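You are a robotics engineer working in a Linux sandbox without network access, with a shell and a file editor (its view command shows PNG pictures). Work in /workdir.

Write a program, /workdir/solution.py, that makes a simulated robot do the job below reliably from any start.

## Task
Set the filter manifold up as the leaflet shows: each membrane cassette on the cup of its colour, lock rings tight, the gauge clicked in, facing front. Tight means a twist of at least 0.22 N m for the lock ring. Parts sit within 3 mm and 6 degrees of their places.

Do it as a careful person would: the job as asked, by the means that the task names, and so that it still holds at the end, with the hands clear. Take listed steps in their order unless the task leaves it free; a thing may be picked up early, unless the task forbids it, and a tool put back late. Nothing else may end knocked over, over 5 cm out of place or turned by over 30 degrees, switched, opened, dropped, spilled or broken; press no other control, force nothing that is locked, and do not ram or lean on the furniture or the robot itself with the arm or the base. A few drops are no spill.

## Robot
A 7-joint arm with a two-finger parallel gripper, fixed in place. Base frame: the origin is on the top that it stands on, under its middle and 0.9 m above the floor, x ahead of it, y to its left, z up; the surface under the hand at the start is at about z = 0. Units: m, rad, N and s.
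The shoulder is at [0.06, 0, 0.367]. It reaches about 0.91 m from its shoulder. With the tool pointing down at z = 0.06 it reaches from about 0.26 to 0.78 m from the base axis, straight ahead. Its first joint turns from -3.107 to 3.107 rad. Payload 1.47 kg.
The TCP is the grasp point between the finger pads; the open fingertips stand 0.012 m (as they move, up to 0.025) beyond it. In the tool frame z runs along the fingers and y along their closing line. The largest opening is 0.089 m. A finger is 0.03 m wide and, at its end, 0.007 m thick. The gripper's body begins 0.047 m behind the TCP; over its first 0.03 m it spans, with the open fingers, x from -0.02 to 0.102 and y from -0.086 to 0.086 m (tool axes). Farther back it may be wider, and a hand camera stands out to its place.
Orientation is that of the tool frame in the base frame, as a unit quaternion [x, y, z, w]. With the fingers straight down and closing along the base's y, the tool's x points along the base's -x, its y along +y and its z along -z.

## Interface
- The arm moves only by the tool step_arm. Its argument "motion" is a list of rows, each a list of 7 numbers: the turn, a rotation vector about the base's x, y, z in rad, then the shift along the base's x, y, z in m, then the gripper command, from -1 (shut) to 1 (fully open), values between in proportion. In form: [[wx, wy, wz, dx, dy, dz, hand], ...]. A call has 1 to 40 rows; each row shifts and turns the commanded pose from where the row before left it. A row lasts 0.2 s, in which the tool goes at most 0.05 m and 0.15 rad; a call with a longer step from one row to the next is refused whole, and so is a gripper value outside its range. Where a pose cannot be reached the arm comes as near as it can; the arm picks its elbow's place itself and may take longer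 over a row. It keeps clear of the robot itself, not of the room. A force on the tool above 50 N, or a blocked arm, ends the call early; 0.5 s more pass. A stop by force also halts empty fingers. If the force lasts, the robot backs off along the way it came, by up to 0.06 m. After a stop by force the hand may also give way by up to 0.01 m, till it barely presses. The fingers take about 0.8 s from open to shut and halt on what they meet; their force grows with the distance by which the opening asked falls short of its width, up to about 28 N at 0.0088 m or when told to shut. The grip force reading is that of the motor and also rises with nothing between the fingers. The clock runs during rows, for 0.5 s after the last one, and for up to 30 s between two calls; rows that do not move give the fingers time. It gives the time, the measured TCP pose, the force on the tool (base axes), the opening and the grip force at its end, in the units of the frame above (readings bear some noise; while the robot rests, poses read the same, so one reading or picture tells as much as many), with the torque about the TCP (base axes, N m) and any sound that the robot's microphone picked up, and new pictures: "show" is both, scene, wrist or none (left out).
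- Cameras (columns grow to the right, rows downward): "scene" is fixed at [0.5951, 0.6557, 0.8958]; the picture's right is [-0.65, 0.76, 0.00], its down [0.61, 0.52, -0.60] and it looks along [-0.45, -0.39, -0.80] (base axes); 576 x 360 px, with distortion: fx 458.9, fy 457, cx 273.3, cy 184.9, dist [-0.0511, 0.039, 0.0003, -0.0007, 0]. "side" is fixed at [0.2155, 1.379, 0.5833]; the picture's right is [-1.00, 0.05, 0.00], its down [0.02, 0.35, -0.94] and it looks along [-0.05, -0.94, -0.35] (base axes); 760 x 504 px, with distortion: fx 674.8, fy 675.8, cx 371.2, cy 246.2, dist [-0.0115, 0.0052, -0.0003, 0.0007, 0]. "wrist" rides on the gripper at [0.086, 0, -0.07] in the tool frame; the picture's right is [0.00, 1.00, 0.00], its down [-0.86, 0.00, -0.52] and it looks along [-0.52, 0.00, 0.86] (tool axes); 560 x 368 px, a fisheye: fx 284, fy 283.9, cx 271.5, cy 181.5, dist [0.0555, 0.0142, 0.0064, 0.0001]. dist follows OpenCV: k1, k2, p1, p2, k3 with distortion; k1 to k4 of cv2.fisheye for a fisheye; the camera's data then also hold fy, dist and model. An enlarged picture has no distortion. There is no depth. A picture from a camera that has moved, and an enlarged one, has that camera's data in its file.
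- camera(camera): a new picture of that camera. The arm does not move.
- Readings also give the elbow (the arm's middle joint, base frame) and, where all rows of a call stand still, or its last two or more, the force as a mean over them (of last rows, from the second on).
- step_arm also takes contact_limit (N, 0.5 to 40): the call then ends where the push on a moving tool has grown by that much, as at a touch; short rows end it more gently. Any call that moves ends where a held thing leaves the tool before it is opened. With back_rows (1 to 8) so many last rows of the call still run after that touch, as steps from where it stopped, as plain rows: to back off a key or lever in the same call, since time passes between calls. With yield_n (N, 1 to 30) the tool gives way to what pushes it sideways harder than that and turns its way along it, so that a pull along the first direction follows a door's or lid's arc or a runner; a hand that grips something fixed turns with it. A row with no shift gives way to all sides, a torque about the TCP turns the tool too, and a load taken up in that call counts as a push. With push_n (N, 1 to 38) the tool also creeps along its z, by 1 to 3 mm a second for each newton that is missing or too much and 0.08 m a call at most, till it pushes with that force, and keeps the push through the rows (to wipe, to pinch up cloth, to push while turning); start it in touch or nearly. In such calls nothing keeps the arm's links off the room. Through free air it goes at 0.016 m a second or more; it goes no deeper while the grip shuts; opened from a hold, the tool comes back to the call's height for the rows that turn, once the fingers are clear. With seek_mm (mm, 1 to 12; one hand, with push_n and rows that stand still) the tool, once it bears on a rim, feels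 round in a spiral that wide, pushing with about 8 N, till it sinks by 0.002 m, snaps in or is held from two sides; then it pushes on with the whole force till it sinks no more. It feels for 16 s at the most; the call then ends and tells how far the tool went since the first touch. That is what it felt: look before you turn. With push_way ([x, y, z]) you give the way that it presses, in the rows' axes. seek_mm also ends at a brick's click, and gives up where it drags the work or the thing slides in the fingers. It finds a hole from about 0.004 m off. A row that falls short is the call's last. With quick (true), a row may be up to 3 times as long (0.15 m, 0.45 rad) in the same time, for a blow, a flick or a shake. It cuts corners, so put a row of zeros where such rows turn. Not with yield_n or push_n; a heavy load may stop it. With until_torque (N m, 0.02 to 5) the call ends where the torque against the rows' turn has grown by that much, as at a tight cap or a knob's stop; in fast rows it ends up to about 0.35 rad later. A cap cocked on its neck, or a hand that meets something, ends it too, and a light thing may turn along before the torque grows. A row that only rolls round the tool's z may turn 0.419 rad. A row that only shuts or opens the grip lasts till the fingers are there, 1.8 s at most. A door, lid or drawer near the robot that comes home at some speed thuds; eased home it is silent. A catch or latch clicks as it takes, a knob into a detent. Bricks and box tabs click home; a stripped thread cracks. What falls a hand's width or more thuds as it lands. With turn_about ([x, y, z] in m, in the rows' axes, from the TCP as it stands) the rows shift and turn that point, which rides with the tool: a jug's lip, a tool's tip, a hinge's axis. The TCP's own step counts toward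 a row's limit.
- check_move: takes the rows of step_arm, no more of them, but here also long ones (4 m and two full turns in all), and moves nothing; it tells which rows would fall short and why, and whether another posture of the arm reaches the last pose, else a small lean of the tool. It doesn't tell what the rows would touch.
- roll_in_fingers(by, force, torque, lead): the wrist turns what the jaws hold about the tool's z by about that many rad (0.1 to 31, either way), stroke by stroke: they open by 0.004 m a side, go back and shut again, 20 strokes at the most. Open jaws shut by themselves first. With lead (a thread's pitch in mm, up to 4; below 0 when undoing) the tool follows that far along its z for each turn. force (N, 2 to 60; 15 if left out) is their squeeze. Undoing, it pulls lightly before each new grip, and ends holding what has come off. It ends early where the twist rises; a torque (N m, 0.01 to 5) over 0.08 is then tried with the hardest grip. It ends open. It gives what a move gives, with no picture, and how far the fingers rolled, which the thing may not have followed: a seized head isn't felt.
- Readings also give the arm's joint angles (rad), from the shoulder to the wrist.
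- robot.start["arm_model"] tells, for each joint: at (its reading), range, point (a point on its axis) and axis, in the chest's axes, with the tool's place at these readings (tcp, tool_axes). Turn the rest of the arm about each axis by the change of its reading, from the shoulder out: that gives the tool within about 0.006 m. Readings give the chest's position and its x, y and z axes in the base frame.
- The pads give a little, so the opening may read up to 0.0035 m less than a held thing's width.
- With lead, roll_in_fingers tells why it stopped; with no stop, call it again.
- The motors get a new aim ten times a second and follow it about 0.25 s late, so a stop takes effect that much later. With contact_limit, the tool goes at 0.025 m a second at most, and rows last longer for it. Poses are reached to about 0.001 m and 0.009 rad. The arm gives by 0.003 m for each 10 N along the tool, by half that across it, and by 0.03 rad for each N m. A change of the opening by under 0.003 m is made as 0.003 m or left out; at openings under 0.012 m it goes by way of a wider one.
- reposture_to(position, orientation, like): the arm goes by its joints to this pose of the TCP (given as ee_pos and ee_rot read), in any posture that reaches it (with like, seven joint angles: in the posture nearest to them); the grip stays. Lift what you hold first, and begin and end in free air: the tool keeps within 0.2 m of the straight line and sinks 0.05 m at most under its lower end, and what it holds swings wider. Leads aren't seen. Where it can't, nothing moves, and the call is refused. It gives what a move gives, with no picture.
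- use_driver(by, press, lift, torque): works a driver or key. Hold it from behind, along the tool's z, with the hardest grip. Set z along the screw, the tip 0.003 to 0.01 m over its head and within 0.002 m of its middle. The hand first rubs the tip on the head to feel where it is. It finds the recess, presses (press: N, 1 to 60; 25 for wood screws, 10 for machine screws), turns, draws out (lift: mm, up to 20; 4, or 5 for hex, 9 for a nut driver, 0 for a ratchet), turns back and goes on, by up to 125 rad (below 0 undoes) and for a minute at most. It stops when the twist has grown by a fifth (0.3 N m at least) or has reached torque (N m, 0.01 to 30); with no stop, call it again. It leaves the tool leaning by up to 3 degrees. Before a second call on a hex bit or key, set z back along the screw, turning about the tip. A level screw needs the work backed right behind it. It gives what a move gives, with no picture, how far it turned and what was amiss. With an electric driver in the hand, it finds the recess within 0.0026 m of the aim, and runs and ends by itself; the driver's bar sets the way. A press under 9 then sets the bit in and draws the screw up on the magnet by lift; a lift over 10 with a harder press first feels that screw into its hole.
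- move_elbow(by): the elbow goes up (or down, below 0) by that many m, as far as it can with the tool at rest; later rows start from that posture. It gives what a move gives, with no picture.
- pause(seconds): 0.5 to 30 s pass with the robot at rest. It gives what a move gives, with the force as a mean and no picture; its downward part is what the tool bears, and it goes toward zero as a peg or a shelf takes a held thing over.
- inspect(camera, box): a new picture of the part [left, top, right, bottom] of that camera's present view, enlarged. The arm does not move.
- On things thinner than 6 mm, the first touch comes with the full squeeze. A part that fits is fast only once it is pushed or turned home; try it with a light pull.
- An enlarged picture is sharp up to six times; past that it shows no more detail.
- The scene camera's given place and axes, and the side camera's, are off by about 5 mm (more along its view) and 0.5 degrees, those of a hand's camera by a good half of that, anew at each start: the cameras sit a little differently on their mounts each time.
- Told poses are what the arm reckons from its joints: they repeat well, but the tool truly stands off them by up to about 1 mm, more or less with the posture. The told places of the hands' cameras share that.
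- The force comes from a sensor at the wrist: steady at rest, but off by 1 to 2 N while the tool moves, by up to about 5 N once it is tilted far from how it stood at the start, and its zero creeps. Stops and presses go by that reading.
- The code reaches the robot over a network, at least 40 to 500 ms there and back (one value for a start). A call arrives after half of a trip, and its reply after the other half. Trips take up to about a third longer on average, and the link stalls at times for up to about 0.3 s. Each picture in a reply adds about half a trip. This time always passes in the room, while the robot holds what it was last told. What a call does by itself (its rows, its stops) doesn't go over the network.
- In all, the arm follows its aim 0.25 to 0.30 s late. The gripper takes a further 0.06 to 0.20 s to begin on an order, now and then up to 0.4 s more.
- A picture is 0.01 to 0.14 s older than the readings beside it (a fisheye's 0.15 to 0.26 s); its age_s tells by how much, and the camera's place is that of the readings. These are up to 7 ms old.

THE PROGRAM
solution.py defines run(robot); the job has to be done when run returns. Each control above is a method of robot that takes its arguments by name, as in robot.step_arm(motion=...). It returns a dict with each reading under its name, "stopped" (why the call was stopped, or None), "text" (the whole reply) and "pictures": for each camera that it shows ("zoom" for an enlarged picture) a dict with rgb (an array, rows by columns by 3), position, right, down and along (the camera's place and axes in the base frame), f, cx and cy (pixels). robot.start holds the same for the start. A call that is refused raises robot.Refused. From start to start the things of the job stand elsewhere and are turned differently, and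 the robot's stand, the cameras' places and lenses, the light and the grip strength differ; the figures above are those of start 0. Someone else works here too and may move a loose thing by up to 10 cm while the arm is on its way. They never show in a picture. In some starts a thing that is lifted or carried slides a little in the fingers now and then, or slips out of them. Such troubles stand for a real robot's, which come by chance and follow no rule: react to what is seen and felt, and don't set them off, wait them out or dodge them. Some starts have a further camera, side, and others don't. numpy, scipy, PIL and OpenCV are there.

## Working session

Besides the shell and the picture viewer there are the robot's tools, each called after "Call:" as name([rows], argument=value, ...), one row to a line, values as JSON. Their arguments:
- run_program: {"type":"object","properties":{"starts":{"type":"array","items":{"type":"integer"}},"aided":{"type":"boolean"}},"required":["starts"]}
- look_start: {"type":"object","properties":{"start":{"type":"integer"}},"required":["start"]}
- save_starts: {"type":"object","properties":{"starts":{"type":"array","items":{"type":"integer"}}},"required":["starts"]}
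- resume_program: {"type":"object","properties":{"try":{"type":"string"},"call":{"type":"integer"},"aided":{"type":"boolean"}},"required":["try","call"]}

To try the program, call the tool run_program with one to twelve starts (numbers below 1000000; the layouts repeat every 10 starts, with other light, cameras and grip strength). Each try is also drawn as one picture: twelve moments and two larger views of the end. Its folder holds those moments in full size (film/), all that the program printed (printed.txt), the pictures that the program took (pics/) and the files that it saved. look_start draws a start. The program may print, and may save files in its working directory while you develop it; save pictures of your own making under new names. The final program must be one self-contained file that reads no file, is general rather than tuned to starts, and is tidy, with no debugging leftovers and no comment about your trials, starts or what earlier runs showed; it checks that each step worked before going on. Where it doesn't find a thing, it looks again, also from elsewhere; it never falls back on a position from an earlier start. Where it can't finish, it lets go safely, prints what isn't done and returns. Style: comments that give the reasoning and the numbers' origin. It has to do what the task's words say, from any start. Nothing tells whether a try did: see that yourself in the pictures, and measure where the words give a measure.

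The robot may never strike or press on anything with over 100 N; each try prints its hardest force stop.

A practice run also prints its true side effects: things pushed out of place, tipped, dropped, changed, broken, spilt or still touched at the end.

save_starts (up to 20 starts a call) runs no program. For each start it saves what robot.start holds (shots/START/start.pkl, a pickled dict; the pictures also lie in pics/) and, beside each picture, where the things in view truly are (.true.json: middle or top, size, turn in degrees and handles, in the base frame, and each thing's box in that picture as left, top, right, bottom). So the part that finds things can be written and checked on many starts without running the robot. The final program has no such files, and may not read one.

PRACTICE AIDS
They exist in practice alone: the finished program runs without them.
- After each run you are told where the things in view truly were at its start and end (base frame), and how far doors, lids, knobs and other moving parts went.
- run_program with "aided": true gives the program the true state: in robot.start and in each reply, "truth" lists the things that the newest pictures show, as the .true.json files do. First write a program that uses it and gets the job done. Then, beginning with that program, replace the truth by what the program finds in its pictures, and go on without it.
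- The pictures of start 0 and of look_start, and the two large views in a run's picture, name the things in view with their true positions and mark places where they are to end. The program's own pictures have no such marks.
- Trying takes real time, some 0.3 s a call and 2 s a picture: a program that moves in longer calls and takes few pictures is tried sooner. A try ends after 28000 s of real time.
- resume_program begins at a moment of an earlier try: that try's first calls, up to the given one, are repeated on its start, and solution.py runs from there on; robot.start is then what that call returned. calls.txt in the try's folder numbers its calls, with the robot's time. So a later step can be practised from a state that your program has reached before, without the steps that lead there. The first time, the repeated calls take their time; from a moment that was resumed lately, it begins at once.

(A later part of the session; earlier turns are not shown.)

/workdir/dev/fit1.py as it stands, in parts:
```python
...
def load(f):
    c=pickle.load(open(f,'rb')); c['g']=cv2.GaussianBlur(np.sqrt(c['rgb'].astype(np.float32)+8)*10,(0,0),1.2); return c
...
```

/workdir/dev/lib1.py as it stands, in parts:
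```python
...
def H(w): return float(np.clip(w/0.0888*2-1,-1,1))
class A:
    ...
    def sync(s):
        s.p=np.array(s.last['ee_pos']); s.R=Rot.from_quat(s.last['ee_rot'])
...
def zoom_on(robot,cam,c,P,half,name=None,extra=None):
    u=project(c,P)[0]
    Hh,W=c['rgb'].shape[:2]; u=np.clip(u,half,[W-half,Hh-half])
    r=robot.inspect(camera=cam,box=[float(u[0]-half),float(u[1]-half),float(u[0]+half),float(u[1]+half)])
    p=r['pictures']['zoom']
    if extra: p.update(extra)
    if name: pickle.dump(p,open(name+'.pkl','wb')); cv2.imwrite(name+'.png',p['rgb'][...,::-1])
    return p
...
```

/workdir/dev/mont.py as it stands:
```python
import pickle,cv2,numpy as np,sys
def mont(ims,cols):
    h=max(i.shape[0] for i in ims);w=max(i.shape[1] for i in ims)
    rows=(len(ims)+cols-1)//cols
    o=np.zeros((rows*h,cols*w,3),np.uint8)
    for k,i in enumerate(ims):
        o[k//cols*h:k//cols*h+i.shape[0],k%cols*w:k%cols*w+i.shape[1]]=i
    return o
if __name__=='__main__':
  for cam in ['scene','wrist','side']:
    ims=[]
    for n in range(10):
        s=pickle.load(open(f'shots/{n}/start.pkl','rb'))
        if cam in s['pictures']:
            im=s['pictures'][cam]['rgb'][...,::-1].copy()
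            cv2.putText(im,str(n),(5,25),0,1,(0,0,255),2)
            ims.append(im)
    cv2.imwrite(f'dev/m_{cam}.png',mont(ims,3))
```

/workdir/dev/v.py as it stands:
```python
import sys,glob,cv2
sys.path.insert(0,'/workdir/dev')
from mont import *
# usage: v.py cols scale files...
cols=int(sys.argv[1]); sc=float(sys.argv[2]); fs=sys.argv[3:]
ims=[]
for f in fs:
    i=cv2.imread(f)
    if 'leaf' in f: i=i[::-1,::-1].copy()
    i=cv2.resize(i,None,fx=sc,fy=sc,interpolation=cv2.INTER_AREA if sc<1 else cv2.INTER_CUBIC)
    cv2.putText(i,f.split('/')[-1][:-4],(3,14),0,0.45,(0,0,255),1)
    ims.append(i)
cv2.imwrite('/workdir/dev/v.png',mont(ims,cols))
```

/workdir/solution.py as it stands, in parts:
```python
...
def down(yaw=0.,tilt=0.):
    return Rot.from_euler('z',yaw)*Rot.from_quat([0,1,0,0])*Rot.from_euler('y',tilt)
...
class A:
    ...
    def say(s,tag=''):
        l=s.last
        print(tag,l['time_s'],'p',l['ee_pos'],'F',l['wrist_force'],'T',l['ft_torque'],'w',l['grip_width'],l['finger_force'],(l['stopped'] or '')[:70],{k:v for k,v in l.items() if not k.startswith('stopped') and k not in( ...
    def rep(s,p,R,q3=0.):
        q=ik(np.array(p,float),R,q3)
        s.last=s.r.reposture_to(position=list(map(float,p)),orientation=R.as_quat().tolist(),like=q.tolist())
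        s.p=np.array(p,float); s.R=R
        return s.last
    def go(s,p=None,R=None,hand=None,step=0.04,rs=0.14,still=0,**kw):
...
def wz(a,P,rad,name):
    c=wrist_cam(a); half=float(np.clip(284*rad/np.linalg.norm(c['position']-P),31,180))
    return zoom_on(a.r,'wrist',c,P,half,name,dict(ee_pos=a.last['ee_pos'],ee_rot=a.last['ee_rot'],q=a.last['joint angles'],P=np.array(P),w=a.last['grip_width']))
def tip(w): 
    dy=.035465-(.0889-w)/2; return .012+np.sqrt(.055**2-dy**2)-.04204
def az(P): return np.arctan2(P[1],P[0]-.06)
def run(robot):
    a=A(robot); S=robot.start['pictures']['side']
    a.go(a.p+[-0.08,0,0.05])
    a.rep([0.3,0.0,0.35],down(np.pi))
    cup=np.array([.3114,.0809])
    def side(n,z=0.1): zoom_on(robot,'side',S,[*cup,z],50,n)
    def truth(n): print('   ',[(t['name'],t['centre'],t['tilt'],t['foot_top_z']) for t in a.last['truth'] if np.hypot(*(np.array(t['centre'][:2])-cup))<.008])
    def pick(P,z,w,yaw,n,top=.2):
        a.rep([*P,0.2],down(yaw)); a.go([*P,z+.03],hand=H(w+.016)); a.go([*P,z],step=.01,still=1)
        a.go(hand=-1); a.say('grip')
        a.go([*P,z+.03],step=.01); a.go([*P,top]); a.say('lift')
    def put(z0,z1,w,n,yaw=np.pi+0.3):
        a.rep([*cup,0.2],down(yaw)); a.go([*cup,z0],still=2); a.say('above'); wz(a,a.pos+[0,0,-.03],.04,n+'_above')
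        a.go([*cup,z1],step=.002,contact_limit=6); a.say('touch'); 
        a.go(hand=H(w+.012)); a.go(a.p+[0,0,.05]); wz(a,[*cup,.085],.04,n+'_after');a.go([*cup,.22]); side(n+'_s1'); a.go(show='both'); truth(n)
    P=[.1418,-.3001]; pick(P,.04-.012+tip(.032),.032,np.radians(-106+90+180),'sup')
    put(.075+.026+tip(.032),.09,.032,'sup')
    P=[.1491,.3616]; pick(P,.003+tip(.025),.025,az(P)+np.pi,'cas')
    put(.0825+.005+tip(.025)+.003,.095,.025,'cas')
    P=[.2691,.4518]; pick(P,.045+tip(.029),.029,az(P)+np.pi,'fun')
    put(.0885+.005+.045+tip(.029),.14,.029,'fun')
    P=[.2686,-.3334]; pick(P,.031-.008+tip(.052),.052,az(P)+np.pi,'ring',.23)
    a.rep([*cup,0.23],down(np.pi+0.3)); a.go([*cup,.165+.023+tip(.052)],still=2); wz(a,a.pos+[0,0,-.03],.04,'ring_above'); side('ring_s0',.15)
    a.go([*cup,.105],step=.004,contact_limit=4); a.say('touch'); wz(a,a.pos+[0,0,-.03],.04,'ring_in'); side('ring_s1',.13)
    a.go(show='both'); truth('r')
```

Call:
run_program(starts=[3], aided=true)

```text
start 3: the program ran to its end; ended at 95 s after 64 calls; force stops 0; side effects: pm ring red is still touched; picture: runs/010_start3/film.png
truly, at the start (base frame, m): filter manifold middle [0.309, 0.091, 0.038], turned -85.0 degrees; filter support middle [0.175, -0.184, 0.023], turned -106.0 degrees; blue membrane cassette middle [0.148, 0.362, 0.006], turned -110.0 degrees; filter funnel middle [0.273, 0.3, 0.038], turned -94.0 degrees; filter support middle [0.158, -0.241, 0.023], turned -106.0 degrees; yellow membrane cassette middle [0.051, 0.405, 0.006], turned -100.0 degrees; filter funnel middle [0.373, 0.315, 0.038], turned -105.0 degrees; filter support middle [0.141, -0.299, 0.023], turned -106.0 degrees; red membrane cassette middle [0.171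, 0.256, 0.006], turned -65.0 degrees; filter funnel middle [0.267, 0.452, 0.038], turned -69.0 degrees; lock ring middle [0.333, -0.139, 0.016], turned -94.0 degrees; lock ring middle [0.294, -0.222, 0.016], turned -102.0 degrees; lock ring middle [0.267, -0.332, 0.016], turned -61.0 degrees; vacuum gauge middle [0.124, -0.356, 0.04], turned -106.0 degrees; filter manifold leaflet middle [0.541, 0.046, 0.133], turned -76.0 degrees; stem holder middle [0.149, -0.27, 0.01], turned -106.0 degrees
truly, at the end (base frame, m): filter manifold middle [0.309, 0.091, 0.038], turned -85.0 degrees; filter support middle [0.175, -0.184, 0.023], turned -106.0 degrees; blue membrane cassette middle [0.31, 0.08, 0.085], turned -173.0 degrees; filter funnel middle [0.273, 0.3, 0.038], turned -94.0 degrees; filter support middle [0.158, -0.241, 0.023], turned -106.0 degrees; yellow membrane cassette middle [0.051, 0.405, 0.006], turned -100.0 degrees; filter funnel middle [0.373, 0.315, 0.038], turned -105.0 degrees; filter support middle [0.31, 0.081, 0.066], turned -73.0 degrees; red membrane cassette middle [0.171, 0.256, 0.006], turned -65.0 degrees; filter funnel middle [0.337, 0.423, 0.017], turned -115.0 degrees; lock ring middle [0.333, -0.139, 0.016], turned -94.0 degrees; lock ring middle [0.294, -0.222, 0.016], turned -102.0 degrees; lock ring middle [0.31, 0.081, 0.09], turned 13.0 degrees; vacuum gauge middle [0.124, -0.356, 0.04], turned -106.0 degrees; filter manifold leaflet middle [0.541, 0.046, 0.133], turned -76.0 degrees; stem holder middle [0.149, -0.27, 0.01], turned -106.0 degrees
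grip 12.1 p [0.1417, -0.2996, 0.0525] F [-0.6, 0.0, 0.0] T [0.02, -0.07, 0.0] w 0.0319 28.2  {'mean force': [-0.42, 0.02, -0.14]}
lift 14.9 p [0.1417, -0.3003, 0.2007] F [-0.6, 0.1, -0.2] T [-0.02, -0.09, 0.0] w 0.0319 27.5  {}
above 19.2 p [0.3107, 0.0807, 0.1254] F [-0.2, 0.4, -0.6] T [-0.05, -0.03, 0.0] w 0.0319 28.3  {'mean force': [0.51, 0.34, -1.08]}
touch 22.6 p [0.3113, 0.0816, 0.1063] F [-0.8, 1.1, -1.0] T [0.03, -0.01, 0.0] w 0.0319 27.8 stopped in row 12: the force on the tool changed by as much as was ask {}
    [('filter support', [0.31, 0.081, 0.066], 0, [0.049, 0.083])]
grip 34.9 p [0.1488, 0.3612, 0.0281] F [-0.5, 0.1, 0.1] T [-0.02, -0.07, 0.0] w 0.0248 27.6  {'mean force': [-0.57, 0.21, -0.02]}
lift 37.8 p [0.149, 0.3613, 0.2003] F [-0.4, -0.2, 0.0] T [0.04, -0.05, 0.0] w 0.0248 28.2  {}
above 41.6 p [0.3106, 0.0811, 0.1153] F [-0.1, 0.1, 0.1] T [-0.02, -0.02, 0.01] w 0.0248 27.4  {'mean force': [0.18, 0.36, -0.23]}
touch 44.0 p [0.3112, 0.081, 0.1097] F [-1.1, 0.8, 0.6] T [-0.09, -0.04, 0.0] w 0.0248 27.7 stopped in row 6: the force on the tool changed by as much as was aske {}
    [('blue membrane cassette', [0.31, 0.081, 0.085], 0, [0.079, 0.09]), ('filter support', [0.31, 0.081, 0.066], 0, [0.049, 0.083])]
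grip 56.4 p [0.2689, 0.4522, 0.0699] F [-0.3, -0.1, 0.3] T [0.04, -0.04, 0.0] w 0.0279 27.6  {'mean force': [-0.22, -0.07, 0.24]}
lift 59.2 p [0.2689, 0.451, 0.2001] F [0.2, 0.4, -0.6] T [-0.05, 0.02, 0.0] w 0.0223 2.5  {}
above 61.4 p [0.2691, 0.4514, 0.1639] F [0.0, 0.4, 0.0] T [-0.06, 0.0, 0.0] w 0.0 22.9  {'mean force': [0.01, 0.62, -0.34]}
touch 64.8 p [0.269, 0.452, 0.1408] F [-0.1, 0.6, 0.0] T [-0.11, -0.01, 0.0] w 0.0 22.6  {}
    [('blue membrane cassette', [0.31, 0.081, 0.085], 0, [0.079, 0.09]), ('filter support', [0.31, 0.081, 0.066], 0, [0.049, 0.083])]
grip 78.8 p [0.2684, -0.333, 0.0449] F [-0.1, 0.2, 0.2] T [-0.05, -0.02, 0.01] w 0.0521 27.7  {'mean force': [-0.25, 0.34, 0.05]}
lift 81.8 p [0.2687, -0.3331, 0.2296] F [-0.5, 0.2, -0.1] T [-0.03, -0.08, 0.01] w 0.0521 27.5  {}
touch 92.3 p [0.311, 0.0815, 0.1199] F [-0.3, 0.1, 1.0] T [0.0, 0.01, 0.02] w 0.0521 27.4 stopped in row 25: the force on the tool changed by as much as was ask {}
    [('blue membrane cassette', [0.31, 0.08, 0.085], 0, [0.079, 0.09]), ('filter support', [0.31, 0.081, 0.066], 0, [0.049, 0.083]), ('lock ring', [0.31, 0.081, 0.09], 0, [0.075, 0.106])]
```

```bash
cd /workdir
sed -n 28,40p runs/010_start3/calls.txt; python3 - <<'E'
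s=open('solution.py').read()
s=s.replace("""    a.go(a.p+[-0.08,0,0.05])
    a.rep([0.3,0.0,0.35],down(np.pi))
""","").replace("S=robot.start['pictures']['side']","S=pickle.load(open('/workdir/shots/3/start.pkl','rb'))['pictures']['side'] if 0 else robot.camera(camera='side')['pictures']['side']; a.wc=robot.camera(camera='wrist')['pictures']['wrist']")
s=s.replace("""    P=[.1418,-.3001]; pick(P,.04-.012+tip(.032),.032,np.radians(-106+90+180),'sup')
    put(.075+.026+tip(.032),.09,.032,'sup')
    P=[.1491,.3616]; pick(P,.003+tip(.025),.025,az(P)+np.pi,'cas')
    put(.0825+.005+tip(.025)+.003,.095,.025,'cas')
""","")
s=s.replace("""        a.go(hand=-1); a.say('grip')
        a.go([*P,z+.03],step=.01); a.go([*P,top]); a.say('lift')""","""        a.go(hand=-1); a.say('grip')
        a.go([*P,z+.03],step=.01); a.go([*P,top],step=.02); a.say('lift')""")
open('solution.py','w').write(s)
E
```

```text
28 44.0 s step_arm
29 45.4 s step_arm
30 46.5 s step_arm
31 46.7 s inspect
32 48.0 s step_arm
33 48.2 s inspect
34 49.4 s step_arm
35 51.5 s reposture_to
36 52.9 s step_arm
37 54.5 s step_arm
38 56.4 s step_arm
39 57.8 s step_arm
40 59.2 s step_arm
```

Call:
resume_program(try="010_start3", call=34, aided=true)

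```text
start 3: the program ran to its end; ended at 97 s after 32 calls; force stops 0; side effects: pm ring red is still touched; picture: runs/011_start3/film.png
truly, at the start (base frame, m): filter manifold middle [0.309, 0.091, 0.038], turned -85.0 degrees; filter support middle [0.175, -0.184, 0.023], turned -106.0 degrees; blue membrane cassette middle [0.148, 0.362, 0.006], turned -110.0 degrees; filter funnel middle [0.273, 0.3, 0.038], turned -94.0 degrees; filter support middle [0.158, -0.241, 0.023], turned -106.0 degrees; yellow membrane cassette middle [0.051, 0.405, 0.006], turned -100.0 degrees; filter funnel middle [0.373, 0.315, 0.038], turned -105.0 degrees; filter support middle [0.141, -0.299, 0.023], turned -106.0 degrees; red membrane cassette middle [0.171, 0.256, 0.006], turned -65.0 degrees; filter funnel middle [0.267, 0.452, 0.038], turned -69.0 degrees; lock ring middle [0.333, -0.139, 0.016], turned -94.0 degrees; lock ring middle [0.294, -0.222, 0.016], turned -102.0 degrees; lock ring middle [0.267, -0.332, 0.016], turned -61.0 degrees; vacuum gauge middle [0.124, -0.356, 0.04], turned -106.0 degrees; filter manifold leaflet middle [0.541, 0.046, 0.133], turned -76.0 degrees; stem holder middle [0.149, -0.27, 0.01], turned -106.0 degrees
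truly, at the end (base frame, m): filter manifold middle [0.309, 0.091, 0.038], turned -85.0 degrees; filter support middle [0.175, -0.184, 0.023], turned -106.0 degrees; blue membrane cassette middle [0.31, 0.081, 0.085], turned -173.0 degrees; filter funnel middle [0.273, 0.3, 0.038], turned -94.0 degrees; filter support middle [0.158, -0.241, 0.023], turned -106.0 degrees; yellow membrane cassette middle [0.051, 0.405, 0.006], turned -100.0 degrees; filter funnel middle [0.373, 0.315, 0.038], turned -105.0 degrees; filter support middle [0.31, 0.081, 0.066], turned -73.0 degrees; red membrane cassette middle [0.171, 0.256, 0.006], turned -65.0 degrees; filter funnel middle [0.321, 0.419, 0.017], turned -127.0 degrees; lock ring middle [0.333, -0.139, 0.016], turned -94.0 degrees; lock ring middle [0.294, -0.222, 0.016], turned -102.0 degrees; lock ring middle [0.31, 0.081, 0.091], turned 14.0 degrees; vacuum gauge middle [0.124, -0.356, 0.04], turned -106.0 degrees; filter manifold leaflet middle [0.541, 0.046, 0.133], turned -76.0 degrees; stem holder middle [0.149, -0.27, 0.01], turned -106.0 degrees
grip 57.3 p [0.269, 0.452, 0.07] F [-0.6, 0.6, 0.6] T [-0.06, -0.07, 0.0] w 0.0279 27.6  {'mean force': [-0.35, 0.56, 0.56]}
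lift 60.8 p [0.2692, 0.4516, 0.1999] F [-0.4, 0.3, -0.2] T [-0.06, -0.06, 0.0] w 0.0 22.9 stopped in row 6: the held thing left the tool; the commanded pose is  {'heard': 'thud'}
above 64.3 p [0.3117, 0.0805, 0.1635] F [0.1, 0.6, 0.1] T [-0.09, 0.02, 0.01] w 0.0 22.6  {'mean force': [0.68, 0.47, -0.48]}
touch 67.8 p [0.3117, 0.0806, 0.1401] F [-0.1, 0.1, -0.1] T [-0.03, -0.02, 0.01] w 0.0 22.5  {}
    [('blue membrane cassette', [0.31, 0.081, 0.085], 0, [0.079, 0.09]), ('filter support', [0.31, 0.081, 0.066], 0, [0.049, 0.083])]
grip 81.2 p [0.2685, -0.3329, 0.0453] F [-0.4, 0.5, 0.0] T [-0.1, -0.05, 0.01] w 0.0521 27.7  {'mean force': [-0.22, 0.48, 0.08]}
lift 85.0 p [0.2682, -0.3329, 0.2301] F [0.0, 0.1, -0.6] T [-0.03, -0.01, 0.0] w 0.0521 28.0  {}
touch 95.3 p [0.311, 0.0815, 0.12] F [0.5, 0.8, -1.9] T [-0.1, 0.0, 0.02] w 0.0521 27.0 stopped in row 25: the force on the tool changed by as much as was ask {}
    [('blue membrane cassette', [0.31, 0.081, 0.085], 0, [0.079, 0.09]), ('filter support', [0.31, 0.081, 0.066], 0, [0.049, 0.083]), ('lock ring', [0.31, 0.081, 0.091], 0, [0.075, 0.107])]
```

```bash
cd /workdir; sed -n 33,46p runs/011_start3/calls.txt; sed -i 's/P=\[.2691,.4518\]; pick/P=[.2743,.3003]; pick/' solution.py
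```

```text
33 48.2 s inspect
34 49.4 s step_arm
35 49.8 s camera
36 50.1 s camera
37 52.4 s reposture_to
38 53.8 s step_arm
39 55.4 s step_arm
40 57.3 s step_arm
41 58.7 s step_arm
42 60.8 s step_arm
43 62.9 s reposture_to
44 64.3 s step_arm
45 64.5 s inspect
46 67.8 s step_arm
```

Call:
resume_program(try="010_start3", call=40, aided=true)

```text
start 3: the program ran to its end; ended at 104 s after 32 calls; force stops 0; side effects: pm ring red is still touched; picture: runs/012_start3/film.png
truly, at the start (base frame, m): filter manifold middle [0.309, 0.091, 0.038], turned -85.0 degrees; filter support middle [0.175, -0.184, 0.023], turned -106.0 degrees; blue membrane cassette middle [0.148, 0.362, 0.006], turned -110.0 degrees; filter funnel middle [0.273, 0.3, 0.038], turned -94.0 degrees; filter support middle [0.158, -0.241, 0.023], turned -106.0 degrees; yellow membrane cassette middle [0.051, 0.405, 0.006], turned -100.0 degrees; filter funnel middle [0.373, 0.315, 0.038], turned -105.0 degrees; filter support middle [0.141, -0.299, 0.023], turned -106.0 degrees; red membrane cassette middle [0.171, 0.256, 0.006], turned -65.0 degrees; filter funnel middle [0.267, 0.452, 0.038], turned -69.0 degrees; lock ring middle [0.333, -0.139, 0.016], turned -94.0 degrees; lock ring middle [0.294, -0.222, 0.016], turned -102.0 degrees; lock ring middle [0.267, -0.332, 0.016], turned -61.0 degrees; vacuum gauge middle [0.124, -0.356, 0.04], turned -106.0 degrees; filter manifold leaflet middle [0.541, 0.046, 0.133], turned -76.0 degrees; stem holder middle [0.149, -0.27, 0.01], turned -106.0 degrees
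truly, at the end (base frame, m): filter manifold middle [0.309, 0.091, 0.038], turned -85.0 degrees; filter support middle [0.175, -0.184, 0.023], turned -106.0 degrees; blue membrane cassette middle [0.31, 0.08, 0.084], turned -173.0 degrees; filter funnel middle [0.31, 0.08, 0.121], turned -130.0 degrees; filter support middle [0.158, -0.241, 0.023], turned -106.0 degrees; yellow membrane cassette middle [0.051, 0.405, 0.006], turned -100.0 degrees; filter funnel middle [0.373, 0.315, 0.038], turned -105.0 degrees; filter support middle [0.31, 0.081, 0.066], turned -73.0 degrees; red membrane cassette middle [0.171, 0.256, 0.006], turned -65.0 degrees; filter funnel middle [0.353, 0.281, 0.017], turned -101.0 degrees; lock ring middle [0.333, -0.139, 0.016], turned -94.0 degrees; lock ring middle [0.294, -0.222, 0.016], turned -102.0 degrees; lock ring middle [0.31, 0.081, 0.09], turned 14.0 degrees; vacuum gauge middle [0.124, -0.356, 0.04], turned -106.0 degrees; filter manifold leaflet middle [0.541, 0.046, 0.133], turned -76.0 degrees; stem holder middle [0.149, -0.27, 0.01], turned -106.0 degrees
grip 65.8 p [0.2744, 0.3001, 0.0694] F [0.0, 0.3, 0.6] T [-0.04, 0.02, 0.01] w 0.0288 28.1  {'mean force': [-0.1, 0.37, 0.4]}
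lift 69.2 p [0.274, 0.3001, 0.2003] F [-0.3, 0.2, -0.7] T [-0.03, -0.04, 0.0] w 0.0288 27.6  {}
above 72.5 p [0.311, 0.0808, 0.1635] F [-0.8, 0.9, -0.7] T [-0.14, -0.12, 0.01] w 0.0288 28.2  {'mean force': [0.25, 0.56, -1.03]}
touch 75.1 p [0.3118, 0.0811, 0.1535] F [0.0, 0.4, 1.0] T [-0.05, -0.03, 0.0] w 0.0288 28.1 stopped in row 8: the force on the tool changed by as much as was aske {}
    [('blue membrane cassette', [0.31, 0.081, 0.084], 0, [0.079, 0.09]), ('filter funnel', [0.311, 0.081, 0.121], 0, [0.084, 0.159]), ('filter support', [0.31, 0.081, 0.066], 0, [0.049, 0.083])]
grip 88.0 p [0.2689, -0.3333, 0.0454] F [-0.9, 0.8, 0.2] T [-0.13, -0.12, 0.0] w 0.0521 28.2  {'mean force': [-0.6, 0.72, 0.15]}
lift 91.8 p [0.2682, -0.3331, 0.2299] F [-0.2, -0.3, -0.6] T [0.04, -0.04, 0.0] w 0.0521 27.8  {}
touch 102.1 p [0.3114, 0.0817, 0.1202] F [0.0, 0.2, 0.6] T [-0.04, -0.01, 0.02] w 0.0515 27.5 stopped in row 25: the force on the tool changed by as much as was ask {}
    [('blue membrane cassette', [0.31, 0.08, 0.084], 0, [0.079, 0.09]), ('filter funnel', [0.31, 0.08, 0.121], 0, [0.084, 0.159]), ('filter support', [0.31, 0.081, 0.066], 0, [0.049, 0.083]), ('lock ring', [0.31, 0.081, 0.09], 0, [0.075, 0.106])]
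```

```bash
cd /workdir; tail -5 runs/012_start3/calls.txt; cat dev/lib1.py > solution.py; cat >> solution.py <<'E'
def run(robot):
    a=A(robot); S=robot.camera(camera='side')['pictures']['side']; a.wc=robot.camera(camera='wrist')['pictures']['wrist']
    cup=np.array([.3114,.0809])
    def side(n,z=0.1): zoom_on(robot,'side',S,[*cup,z],50,n)
    def truth():
        r=robot.camera(camera='wrist'); print('   ',[(t['name'],t['centre'],t['yaw'],t['tilt'],t['foot_top_z']) for t in r['truth'] if 'ring' in t['name'] and np.hypot(*(np.array(t['centre'][:2])-cup))<.008])
    def turn(ang,dz=0,n=None,**kw):
        n=n or int(np.ceil(abs(ang)/.14))
        a.last=robot.step_arm(motion=[[0,0,ang/n,0,0,dz/n,a.hand]]*n,**kw); a.sync()
    side('s0',.13)
    for k in range(4):
        turn(-1.,push_n=3); a.say('turn'); truth()
        turn(-1.,push_n=3); a.say('turn'); truth()
        a.go(hand=H(.06)); turn(2.); a.go(hand=-1); a.say('regrip')
    side('s1',.13)
    print(a.last['text'])
E
```

```text
68 96.2 s inspect
69 102.1 s step_arm
70 102.3 s inspect
71 102.6 s inspect
72 103.7 s step_arm
```

Call:
resume_program(try="012_start3", call=72, aided=true)

```text
start 3: the program ran to its end; ended at 157 s after 32 calls; force stops 0; side effects: pm ring red is still touched; picture: runs/013_start3/film.png
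truly, at the start (base frame, m): filter manifold middle [0.309, 0.091, 0.038], turned -85.0 degrees; filter support middle [0.175, -0.184, 0.023], turned -106.0 degrees; blue membrane cassette middle [0.148, 0.362, 0.006], turned -110.0 degrees; filter funnel middle [0.273, 0.3, 0.038], turned -94.0 degrees; filter support middle [0.158, -0.241, 0.023], turned -106.0 degrees; yellow membrane cassette middle [0.051, 0.405, 0.006], turned -100.0 degrees; filter funnel middle [0.373, 0.315, 0.038], turned -105.0 degrees; filter support middle [0.141, -0.299, 0.023], turned -106.0 degrees; red membrane cassette middle [0.171, 0.256, 0.006], turned -65.0 degrees; filter funnel middle [0.267, 0.452, 0.038], turned -69.0 degrees; lock ring middle [0.333, -0.139, 0.016], turned -94.0 degrees; lock ring middle [0.294, -0.222, 0.016], turned -102.0 degrees; lock ring middle [0.267, -0.332, 0.016], turned -61.0 degrees; vacuum gauge middle [0.124, -0.356, 0.04], turned -106.0 degrees; filter manifold leaflet middle [0.541, 0.046, 0.133], turned -76.0 degrees; stem holder middle [0.149, -0.27, 0.01], turned -106.0 degrees
truly, at the end (base frame, m): filter manifold middle [0.309, 0.091, 0.038], turned -85.0 degrees; filter support middle [0.175, -0.184, 0.023], turned -106.0 degrees; blue membrane cassette middle [0.31, 0.08, 0.084], turned -173.0 degrees; filter funnel middle [0.31, 0.08, 0.121], turned -130.0 degrees; filter support middle [0.158, -0.241, 0.023], turned -106.0 degrees; yellow membrane cassette middle [0.051, 0.405, 0.006], turned -100.0 degrees; filter funnel middle [0.373, 0.315, 0.038], turned -105.0 degrees; red membrane cassette middle [0.171, 0.256, 0.006], turned -65.0 degrees; filter funnel middle [0.353, 0.281, 0.017], turned -101.0 degrees; lock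 ring middle [0.333, -0.139, 0.016], turned -94.0 degrees; lock ring middle [0.294, -0.222, 0.016], turned -102.0 degrees; lock ring middle [0.31, 0.081, 0.088], turned -86.0 degrees; vacuum gauge middle [0.124, -0.356, 0.04], turned -106.0 degrees; filter manifold leaflet middle [0.541, 0.046, 0.133], turned -76.0 degrees; stem holder middle [0.149, -0.27, 0.01], turned -106.0 degrees
turn 107.3 p [0.3112, 0.0806, 0.12] F [-1.1, -0.2, 3.1] T [-0.11, -0.01, 0.04] w 0.0515 27.4  {}
    [('lock ring', [0.31, 0.081, 0.09], -43.0, 0, [0.074, 0.105])]
turn 110.0 p [0.3103, 0.0804, 0.1193] F [-3.1, -0.7, 2.7] T [-0.12, -0.07, 0.02] w 0.0515 27.7  {}
    [('lock ring', [0.31, 0.081, 0.09], -101.0, 0, [0.074, 0.105])]
regrip 117.7 p [0.3111, 0.0813, 0.1194] F [-2.2, 2.6, 1.0] T [-0.09, 0.01, -0.02] w 0.0515 27.9  {'mean force': [-1.54, 1.85, 0.47]}
turn 120.1 p [0.3112, 0.0809, 0.119] F [-1.6, 0.2, 4.1] T [-0.05, 0.02, 0.03] w 0.0515 27.5  {}
    [('lock ring', [0.31, 0.081, 0.089], -159.0, 0, [0.074, 0.105])]
turn 122.8 p [0.3104, 0.0807, 0.1186] F [-4.5, -1.0, 5.3] T [-0.1, -0.06, 0.03] w 0.0515 27.6  {}
    [('lock ring', [0.31, 0.081, 0.089], 144.0, 0, [0.073, 0.104])]
regrip 130.7 p [0.3114, 0.0814, 0.1189] F [-1.2, 3.4, 2.8] T [-0.07, 0.0, -0.03] w 0.0512 27.3  {'mean force': [-0.95, 2.51, 1.96]}
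turn 133.1 p [0.3113, 0.0804, 0.1186] F [0.3, -0.4, 0.7] T [0.01, 0.05, 0.03] w 0.0512 26.8  {}
    [('lock ring', [0.31, 0.081, 0.089], 86.0, 0, [0.073, 0.104])]
turn 135.9 p [0.3105, 0.0801, 0.1183] F [-3.1, 0.2, 1.7] T [-0.1, -0.04, 0.04] w 0.0512 27.4  {}
    [('lock ring', [0.31, 0.081, 0.088], 28.0, 0, [0.073, 0.104])]
regrip 143.3 p [0.3112, 0.0815, 0.1178] F [0.1, 0.4, 0.0] T [-0.04, -0.02, 0.0] w 0.0508 27.7  {'mean force': [-0.31, 0.79, 0.49]}
turn 145.7 p [0.3111, 0.0807, 0.1175] F [-1.7, -0.3, 3.5] T [-0.02, -0.05, 0.03] w 0.0508 27.4  {}
    [('lock ring', [0.31, 0.081, 0.088], -29.0, 0, [0.072, 0.103])]
turn 148.4 p [0.3105, 0.0804, 0.1172] F [-3.0, -0.9, 1.8] T [-0.06, -0.04, 0.01] w 0.0508 27.3  {}
    [('lock ring', [0.31, 0.081, 0.088], -86.0, 0, [0.072, 0.103])]
regrip 156.2 p [0.3112, 0.0816, 0.1178] F [-1.4, 0.0, 3.7] T [-0.01, -0.04, 0.01] w 0.0512 28.1  {'mean force': [-0.97, 0.19, 2.29]}
time_s: 156.2
ee_pos: [0.3112, 0.0816, 0.1178]
ee_rot: [0.989, 0.149, -0.002, 0.0]
wrist_force: [-1.4, 0.0, 3.7]
mean force: [-0.97, 0.19, 2.29]
ft_torque: [-0.01, -0.04, 0.01]
grip_width: 0.0512
finger_force: 28.1
joint angles: [0.248, -0.157, 0.079, 2.974, 0.04, 0.328, -0.014]
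elbow: [0.065, 0.0049, 0.665]
joints allow a turn about the tool's z of: [3.316, -3.84]
chest position: [-0.0, 0.0, 0.367]
chest axes: [[1.0, 0.0, 0.0], [0.0, 1.0, 0.0], [0.0, 0.0, 1.0]]
```

```bash
cd /workdir; tail -1 runs/013_start3/calls.txt; python3 - <<'E'
s=open('solution.py').read()
s=s[:s.index("    side('s0',.13)")]+'''
    for k in range(14):
        a.go(hand=H(.06)); a.go([*cup,max(.1145,a.p[2])],down(np.pi+1.0)); a.go(hand=-1,still=2); a.say('regrip')
        a.go(still=3); a.say('still')
        turn(-2.2,-2.2*.002/6.283,n=22,until_torque=.15); a.say('turn'); truth()
        if a.last['stopped']: print(a.last['stopped']); break
    for k in range(8):
        a.go(still=2); a.say('hold')
        if a.last['ft_torque'][2]>.4: break
        turn(-.03); a.say('more'); truth()
    side('s1',.13)
    a.go(hand=H(.06)); a.go([*cup,.2]); wz(a,[*cup,.1],.05,'done')
'''
open('solution.py','w').write(s)
E
```

```text
104 156.4 s inspect
```

Call:
resume_program(try="013_start3", call=104, aided=true)

```text
start 3: the program ran to its end; ended at 253 s after 60 calls; force stops 0; side effects: none; picture: runs/014_start3/film.png
truly, at the start (base frame, m): filter manifold middle [0.309, 0.091, 0.038], turned -85.0 degrees; filter support middle [0.175, -0.184, 0.023], turned -106.0 degrees; blue membrane cassette middle [0.148, 0.362, 0.006], turned -110.0 degrees; filter funnel middle [0.273, 0.3, 0.038], turned -94.0 degrees; filter support middle [0.158, -0.241, 0.023], turned -106.0 degrees; yellow membrane cassette middle [0.051, 0.405, 0.006], turned -100.0 degrees; filter funnel middle [0.373, 0.315, 0.038], turned -105.0 degrees; filter support middle [0.141, -0.299, 0.023], turned -106.0 degrees; red membrane cassette middle [0.171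, 0.256, 0.006], turned -65.0 degrees; filter funnel middle [0.267, 0.452, 0.038], turned -69.0 degrees; lock ring middle [0.333, -0.139, 0.016], turned -94.0 degrees; lock ring middle [0.294, -0.222, 0.016], turned -102.0 degrees; lock ring middle [0.267, -0.332, 0.016], turned -61.0 degrees; vacuum gauge middle [0.124, -0.356, 0.04], turned -106.0 degrees; filter manifold leaflet middle [0.541, 0.046, 0.133], turned -76.0 degrees; stem holder middle [0.149, -0.27, 0.01], turned -106.0 degrees
truly, at the end (base frame, m): filter manifold middle [0.309, 0.091, 0.038], turned -85.0 degrees; filter support middle [0.175, -0.184, 0.023], turned -106.0 degrees; blue membrane cassette middle [0.31, 0.08, 0.084], turned 180.0 degrees; filter funnel middle [0.31, 0.08, 0.121], turned -142.0 degrees; filter support middle [0.158, -0.241, 0.023], turned -106.0 degrees; yellow membrane cassette middle [0.051, 0.405, 0.006], turned -100.0 degrees; filter funnel middle [0.373, 0.315, 0.038], turned -105.0 degrees; filter support middle [0.31, 0.081, 0.066], turned -73.0 degrees; red membrane cassette middle [0.171, 0.256, 0.006], turned -65.0 degrees; filter funnel middle [0.353, 0.281, 0.017], turned -101.0 degrees; lock ring middle [0.333, -0.139, 0.016], turned -94.0 degrees; lock ring middle [0.294, -0.222, 0.016], turned -102.0 degrees; lock ring middle [0.31, 0.081, 0.084], turned -3.0 degrees; vacuum gauge middle [0.124, -0.356, 0.04], turned -106.0 degrees; filter manifold leaflet middle [0.541, 0.046, 0.133], turned -76.0 degrees; stem holder middle [0.149, -0.27, 0.01], turned -106.0 degrees
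{}
    [('lock ring', [0.31, 0.081, 0.084], 11.0, 0, [0.069, 0.1])]
stopped in row 22: the torque grew by the amount asked; the commanded pose is now the measured one
hold 229.3 p [0.3108, 0.0806, 0.1154] F [-2.4, -0.3, 4.0] T [-0.01, -0.25, 0.0] w 0.0508 27.6  {'mean force': [-0.38, 0.57, 1.44]}
more 230.2 p [0.3108, 0.0806, 0.1153] F [-0.8, -0.5, 2.7] T [0.08, -0.01, 0.08] w 0.0508 28.0  {}
    [('lock ring', [0.31, 0.081, 0.084], 9.0, 0, [0.069, 0.1])]
hold 231.9 p [0.3108, 0.0806, 0.1153] F [1.3, -0.2, 0.1] T [-0.02, 0.1, 0.03] w 0.0508 27.7  {'mean force': [0.22, -0.43, 1.73]}
more 232.9 p [0.3108, 0.0806, 0.1153] F [-1.4, -0.1, 0.8] T [-0.07, -0.2, 0.15] w 0.0508 27.9  {}
    [('lock ring', [0.31, 0.081, 0.084], 8.0, 0, [0.069, 0.1])]
hold 234.6 p [0.3108, 0.0806, 0.1153] F [-0.7, 0.4, 1.7] T [0.01, -0.04, -0.06] w 0.0508 27.3  {'mean force': [-0.31, 0.2, 1.79]}
more 235.5 p [0.3108, 0.0806, 0.1153] F [-3.0, -1.5, 5.7] T [0.04, -0.22, 0.09] w 0.0508 27.5  {}
    [('lock ring', [0.31, 0.081, 0.084], 6.0, 0, [0.069, 0.1])]
hold 237.2 p [0.3108, 0.0806, 0.1153] F [3.6, 1.3, -0.4] T [-0.04, 0.28, -0.04] w 0.0508 28.0  {'mean force': [0.24, -0.12, 1.49]}
more 238.2 p [0.3107, 0.0806, 0.1152] F [2.7, 0.6, 0.2] T [-0.07, 0.25, 0.03] w 0.0508 27.9  {}
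    [('lock ring', [0.31, 0.081, 0.084], 4.0, 0, [0.069, 0.1])]
hold 239.9 p [0.3108, 0.0806, 0.1152] F [0.2, 0.5, 1.4] T [-0.03, 0.05, -0.06] w 0.0508 28.1  {'mean force': [0.25, 0.27, 1.61]}
more 241.0 p [0.3108, 0.0806, 0.1152] F [0.4, 0.3, -0.1] T [-0.12, -0.02, 0.16] w 0.0508 27.7  {}
    [('lock ring', [0.31, 0.081, 0.084], 2.0, 0, [0.069, 0.1])]
hold 242.7 p [0.3108, 0.0806, 0.1152] F [-1.6, -0.3, 4.0] T [0.01, -0.14, -0.01] w 0.0508 28.0  {'mean force': [0.5, 0.21, 2.16]}
more 243.8 p [0.3107, 0.0805, 0.1151] F [0.0, -0.4, 0.9] T [-0.13, 0.06, 0.17] w 0.0508 27.5  {}
    [('lock ring', [0.31, 0.081, 0.084], 1.0, 0, [0.069, 0.1])]
hold 245.5 p [0.3107, 0.0805, 0.1152] F [-2.5, -0.8, 4.5] T [-0.05, -0.27, 0.04] w 0.0508 27.8  {'mean force': [0.38, 0.16, 1.66]}
more 246.7 p [0.3107, 0.0804, 0.1152] F [-0.6, 0.0, -0.1] T [-0.07, -0.15, 0.18] w 0.0508 28.2  {}
    [('lock ring', [0.31, 0.081, 0.084], -1.0, 0, [0.069, 0.1])]
hold 248.3 p [0.3107, 0.0804, 0.1152] F [0.5, 0.3, -0.3] T [-0.1, 0.03, 0.12] w 0.0508 28.1  {'mean force': [0.59, 0.12, 1.28]}
more 249.3 p [0.3106, 0.0804, 0.1152] F [3.7, 0.8, 0.2] T [-0.03, 0.32, 0.08] w 0.0508 27.6  {}
    [('lock ring', [0.31, 0.081, 0.084], -2.0, 0, [0.069, 0.1])]
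```

```bash
cd /workdir; d=runs/014_start3; grep -E "^(turn|still|  )" $d/printed.txt | head -24 | cut -c1-170; python3 dev/v.py 4 0.7 runs/012_start3/{ring_above,ring_in}.png $d/{s1,done}.png; grep -n . $d/calls.txt | sed -n 130,145p
```

```text
still 163.5 p [0.3102, 0.0808, 0.1174] F [-2.2, 2.1, 0.8] T [-0.04, 0.01, 0.0] w 0.0512 28.1  {'mean force': [-2.22, 1.96, 0.55]}
turn 168.7 p [0.3104, 0.0815, 0.1165] F [-2.2, 5.1, 0.4] T [-0.01, -0.01, 0.03] w 0.0512 27.3  {}
    [('lock ring', [0.31, 0.081, 0.087], 147.0, 0, [0.071, 0.102])]
still 178.0 p [0.3105, 0.0811, 0.1166] F [-4.5, 5.6, 0.0] T [0.12, 0.16, 0.04] w 0.0521 27.4  {'mean force': [-4.6, 5.7, -0.13]}
turn 183.2 p [0.3106, 0.081, 0.1158] F [-5.6, 4.6, 0.9] T [0.13, -0.16, 0.04] w 0.0521 27.7  {}
    [('lock ring', [0.31, 0.081, 0.086], 22.0, 0, [0.071, 0.102])]
still 192.4 p [0.3111, 0.082, 0.1173] F [-7.7, 6.9, 3.3] T [-0.02, 0.11, -0.01] w 0.0508 27.8  {'mean force': [-7.74, 6.82, 3.82]}
turn 197.6 p [0.3107, 0.0804, 0.1163] F [-5.9, 2.7, 1.6] T [0.02, 0.06, 0.02] w 0.0508 27.8  {}
    [('lock ring', [0.31, 0.081, 0.086], -103.0, 0, [0.07, 0.101])]
still 207.0 p [0.3111, 0.0816, 0.1169] F [-7.8, 6.8, 4.4] T [0.02, 0.14, -0.01] w 0.0521 27.3  {'mean force': [-7.84, 6.68, 4.15]}
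turn 212.2 p [0.3107, 0.0803, 0.1161] F [-8.3, 3.8, 2.6] T [0.06, -0.03, 0.04] w 0.0521 27.6  {}
    [('lock ring', [0.31, 0.081, 0.085], 132.0, 0, [0.069, 0.1])]
still 221.4 p [0.3107, 0.0813, 0.1164] F [-7.2, 7.5, 1.2] T [0.01, 0.04, -0.02] w 0.0508 27.6  {'mean force': [-7.17, 7.74, 0.77]}
turn 227.6 p [0.3108, 0.0806, 0.1154] F [-0.6, 0.8, 0.1] T [-0.04, -0.04, -0.02] w 0.0508 27.8 stopped in row 22: the torque grew by the amount asked; the commanded  {}
    [('lock ring', [0.31, 0.081, 0.084], 11.0, 0, [0.069, 0.1])]
    [('lock ring', [0.31, 0.081, 0.084], 9.0, 0, [0.069, 0.1])]
    [('lock ring', [0.31, 0.081, 0.084], 8.0, 0, [0.069, 0.1])]
    [('lock ring', [0.31, 0.081, 0.084], 6.0, 0, [0.069, 0.1])]
    [('lock ring', [0.31, 0.081, 0.084], 4.0, 0, [0.069, 0.1])]
    [('lock ring', [0.31, 0.081, 0.084], 2.0, 0, [0.069, 0.1])]
    [('lock ring', [0.31, 0.081, 0.084], 1.0, 0, [0.069, 0.1])]
    [('lock ring', [0.31, 0.081, 0.084], -1.0, 0, [0.069, 0.1])]
    [('lock ring', [0.31, 0.081, 0.084], -2.0, 0, [0.069, 0.1])]
130:130 212.4 s camera
131:131 214.2 s step_arm
132:132 218.1 s step_arm
133:133 219.9 s step_arm
134:134 221.4 s step_arm
135:135 227.6 s step_arm
136:136 227.8 s camera
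137:137 229.3 s step_arm
138:138 230.2 s step_arm
139:139 230.4 s camera
140:140 231.9 s step_arm
141:141 232.9 s step_arm
142:142 233.1 s camera
143:143 234.6 s step_arm
144:144 235.5 s step_arm
145:145 235.8 s camera
```

View /workdir/dev/v.png

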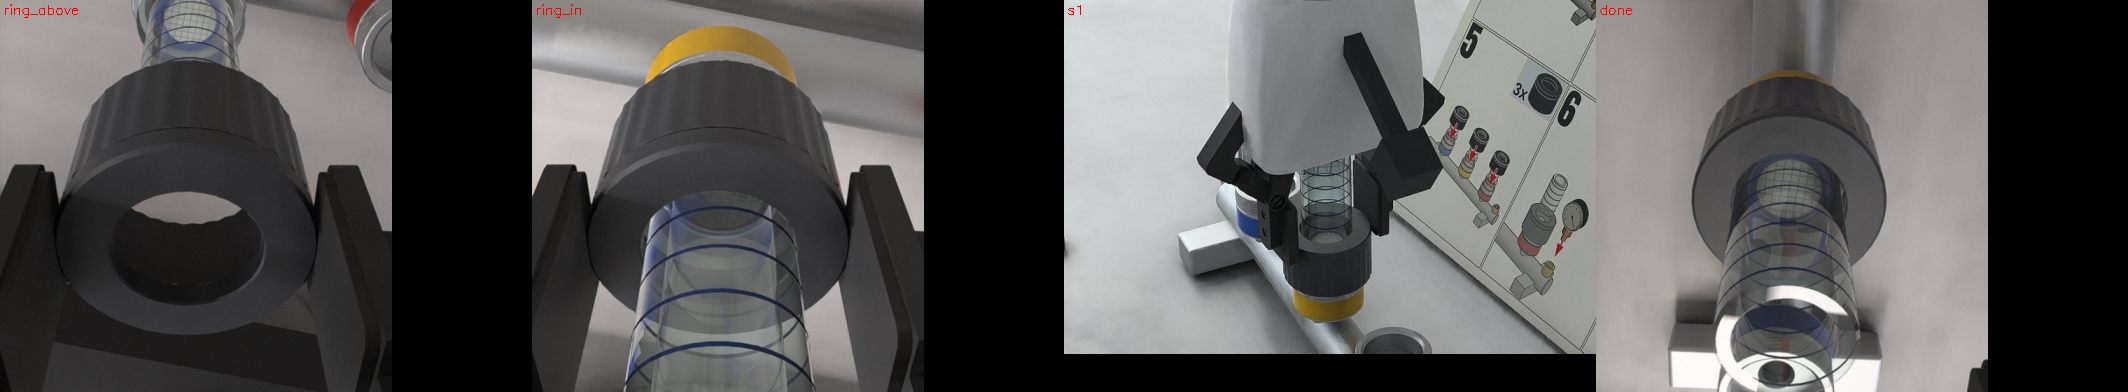

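```bash
cd /workdir; python3 - <<'E'
s=open('solution.py').read()
s=s[:s.index("    for k in range(14):")]+'''
    a.go(hand=H(.06)); a.go([*cup,.1152],down(np.pi+1.0)); a.go(hand=-1,still=2); a.say('regrip')
    tot=0
    for k in range(22):
        a.last=robot.step_arm(motion=[[0,0,-.04,0,0,0,-1]]*2); tot+=.08
        T=[a.last['ft_torque'][2]]+[robot.pause(seconds=.5)['ft_torque'][2] for _ in range(4)]
        r=robot.camera(camera='wrist')
        print(round(tot,2),T,a.last['wrist_force'],a.last.get('heard'),[(t['name'][-4:],t['yaw'],t['foot_top_z'][0]) for t in r['truth'] if np.hypot(*(np.array(t['centre'][:2])-cup))<.008])
        if np.mean(T)>.7: break
'''
open('solution.py','w').write(s)
E
```

```text
(no output)
```

Call:
resume_program(try="014_start3", call=135, aided=true)

```text
start 3: the program ran to its end; ended at 375 s after 137 calls; force stops 0; side effects: pm ring red is still touched; picture: runs/015_start3/film.png
truly, at the start (base frame, m): filter manifold middle [0.309, 0.091, 0.038], turned -85.0 degrees; filter support middle [0.175, -0.184, 0.023], turned -106.0 degrees; blue membrane cassette middle [0.148, 0.362, 0.006], turned -110.0 degrees; filter funnel middle [0.273, 0.3, 0.038], turned -94.0 degrees; filter support middle [0.158, -0.241, 0.023], turned -106.0 degrees; yellow membrane cassette middle [0.051, 0.405, 0.006], turned -100.0 degrees; filter funnel middle [0.373, 0.315, 0.038], turned -105.0 degrees; filter support middle [0.141, -0.299, 0.023], turned -106.0 degrees; red membrane cassette middle [0.171, 0.256, 0.006], turned -65.0 degrees; filter funnel middle [0.267, 0.452, 0.038], turned -69.0 degrees; lock ring middle [0.333, -0.139, 0.016], turned -94.0 degrees; lock ring middle [0.294, -0.222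, 0.016], turned -102.0 degrees; lock ring middle [0.267, -0.332, 0.016], turned -61.0 degrees; vacuum gauge middle [0.124, -0.356, 0.04], turned -106.0 degrees; filter manifold leaflet middle [0.541, 0.046, 0.133], turned -76.0 degrees; stem holder middle [0.149, -0.27, 0.01], turned -106.0 degrees
truly, at the end (base frame, m): filter manifold middle [0.309, 0.091, 0.038], turned -85.0 degrees; filter support middle [0.175, -0.184, 0.023], turned -106.0 degrees; blue membrane cassette middle [0.31, 0.08, 0.084], turned 168.0 degrees; filter funnel middle [0.31, 0.08, 0.121], turned -164.0 degrees; filter support middle [0.158, -0.241, 0.023], turned -106.0 degrees; yellow membrane cassette middle [0.051, 0.405, 0.006], turned -100.0 degrees; filter funnel middle [0.373, 0.315, 0.038], turned -105.0 degrees; red membrane cassette middle [0.171, 0.256, 0.006], turned -65.0 degrees; filter funnel middle [0.353, 0.281, 0.017], turned -101.0 degrees; lock ring middle [0.333, -0.139, 0.016], turned -94.0 degrees; lock ring middle [0.294, -0.222, 0.016], turned -102.0 degrees; lock ring middle [0.31, 0.081, 0.084], turned -35.0 degrees; vacuum gauge middle [0.124, -0.356, 0.04], turned -106.0 degrees; filter manifold leaflet middle [0.541, 0.046, 0.133], turned -76.0 degrees; stem holder middle [0.149, -0.27, 0.01], turned -106.0 degrees
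.32 [0.16, 0.05, 0.08, 0.04, 0.07] [-2.5, 2.2, 1.2] None [('ette', -179.0, 0.079), ('nnel', -140.0, 0.084), ('ring', -7.0, 0.069)]
0.4 [0.21, 0.11, 0.08, 0.07, 0.09] [-3.0, 2.2, 1.1] None [('ette', 180.0, 0.079), ('nnel', -142.0, 0.084), ('ring', -12.0, 0.069)]
0.48 [0.32, 0.22, 0.11, 0.05, 0.08] [-2.4, 2.8, 0.5] None [('ette', 178.0, 0.079), ('nnel', -145.0, 0.084), ('ring', -16.0, 0.069)]
0.56 [0.31, 0.08, 0.07, 0.1, 0.14] [0.9, 2.4, -0.2] None [('ette', 177.0, 0.079), ('nnel', -147.0, 0.084), ('ring', -18.0, 0.069)]
0.64 [0.23, 0.16, 0.07, 0.06, 0.05] [-1.1, 2.8, 0.6] None [('ette', 177.0, 0.079), ('nnel', -148.0, 0.084), ('ring', -19.0, 0.069)]
0.72 [0.18, 0.11, 0.16, 0.07, 0.07] [1.1, 0.6, -0.3] None [('ette', 176.0, 0.079), ('nnel', -149.0, 0.084), ('ring', -20.0, 0.069)]
0.8 [0.33, 0.2, 0.16, 0.18, 0.18] [-1.8, 2.6, 1.6] None [('ette', 175.0, 0.079), ('nnel', -150.0, 0.084), ('ring', -21.0, 0.069)]
0.88 [0.51, 0.24, 0.19, 0.2, 0.2] [-2.1, 2.2, 1.0] None [('ette', 174.0, 0.079), ('nnel', -153.0, 0.084), ('ring', -24.0, 0.069)]
0.96 [0.44, 0.14, 0.11, 0.11, 0.15] [0.1, -0.2, 0.1] None [('ette', 173.0, 0.079), ('nnel', -154.0, 0.084), ('ring', -26.0, 0.069)]
1.04 [0.38, 0.22, 0.22, 0.17, 0.14] [-1.8, 2.3, 1.4] None [('ette', 172.0, 0.079), ('nnel', -156.0, 0.084), ('ring', -27.0, 0.069)]
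1.12 [0.4, 0.28, 0.11, 0.23, 0.12] [2.1, -0.7, -0.1] None [('ette', 172.0, 0.079), ('nnel', -157.0, 0.084), ('ring', -28.0, 0.069)]
1.2 [0.25, 0.11, 0.2, 0.11, 0.18] [0.8, 3.3, -0.1] None [('ette', 171.0, 0.079), ('nnel', -158.0, 0.084), ('ring', -29.0, 0.068)]
1.28 [0.23, 0.16, 0.08, 0.05, 0.15] [0.5, -0.1, 0.7] None [('ette', 171.0, 0.079), ('nnel', -158.0, 0.084), ('ring', -29.0, 0.068)]
1.36 [0.45, 0.24, 0.25, 0.22, 0.16] [-0.2, -0.6, 0.1] None [('ette', 171.0, 0.079), ('nnel', -159.0, 0.084), ('ring', -30.0, 0.068)]
1.44 [0.54, 0.29, 0.25, 0.21, 0.17] [1.4, -1.4, -0.2] None [('ette', 170.0, 0.079), ('nnel', -161.0, 0.084), ('ring', -32.0, 0.068)]
1.52 [0.56, 0.26, 0.3, 0.2, 0.26] [2.5, -3.0, -0.1] None [('ette', 169.0, 0.079), ('nnel', -162.0, 0.084), ('ring', -34.0, 0.068)]
1.6 [0.48, 0.32, 0.26, 0.22, 0.21] [2.3, -1.9, -0.2] None [('ette', 168.0, 0.079), ('nnel', -163.0, 0.084), ('ring', -34.0, 0.068)]
1.68 [0.44, 0.33, 0.28, 0.17, 0.25] [1.0, -0.5, 0.1] None [('ette', 168.0, 0.079), ('nnel', -164.0, 0.084), ('ring', -35.0, 0.068)]
1.76 [0.23, 0.23, 0.14, 0.12, 0.18] [0.0, -0.3, 0.4] None [('ette', 168.0, 0.079), ('nnel', -164.0, 0.084), ('ring', -35.0, 0.068)]
```

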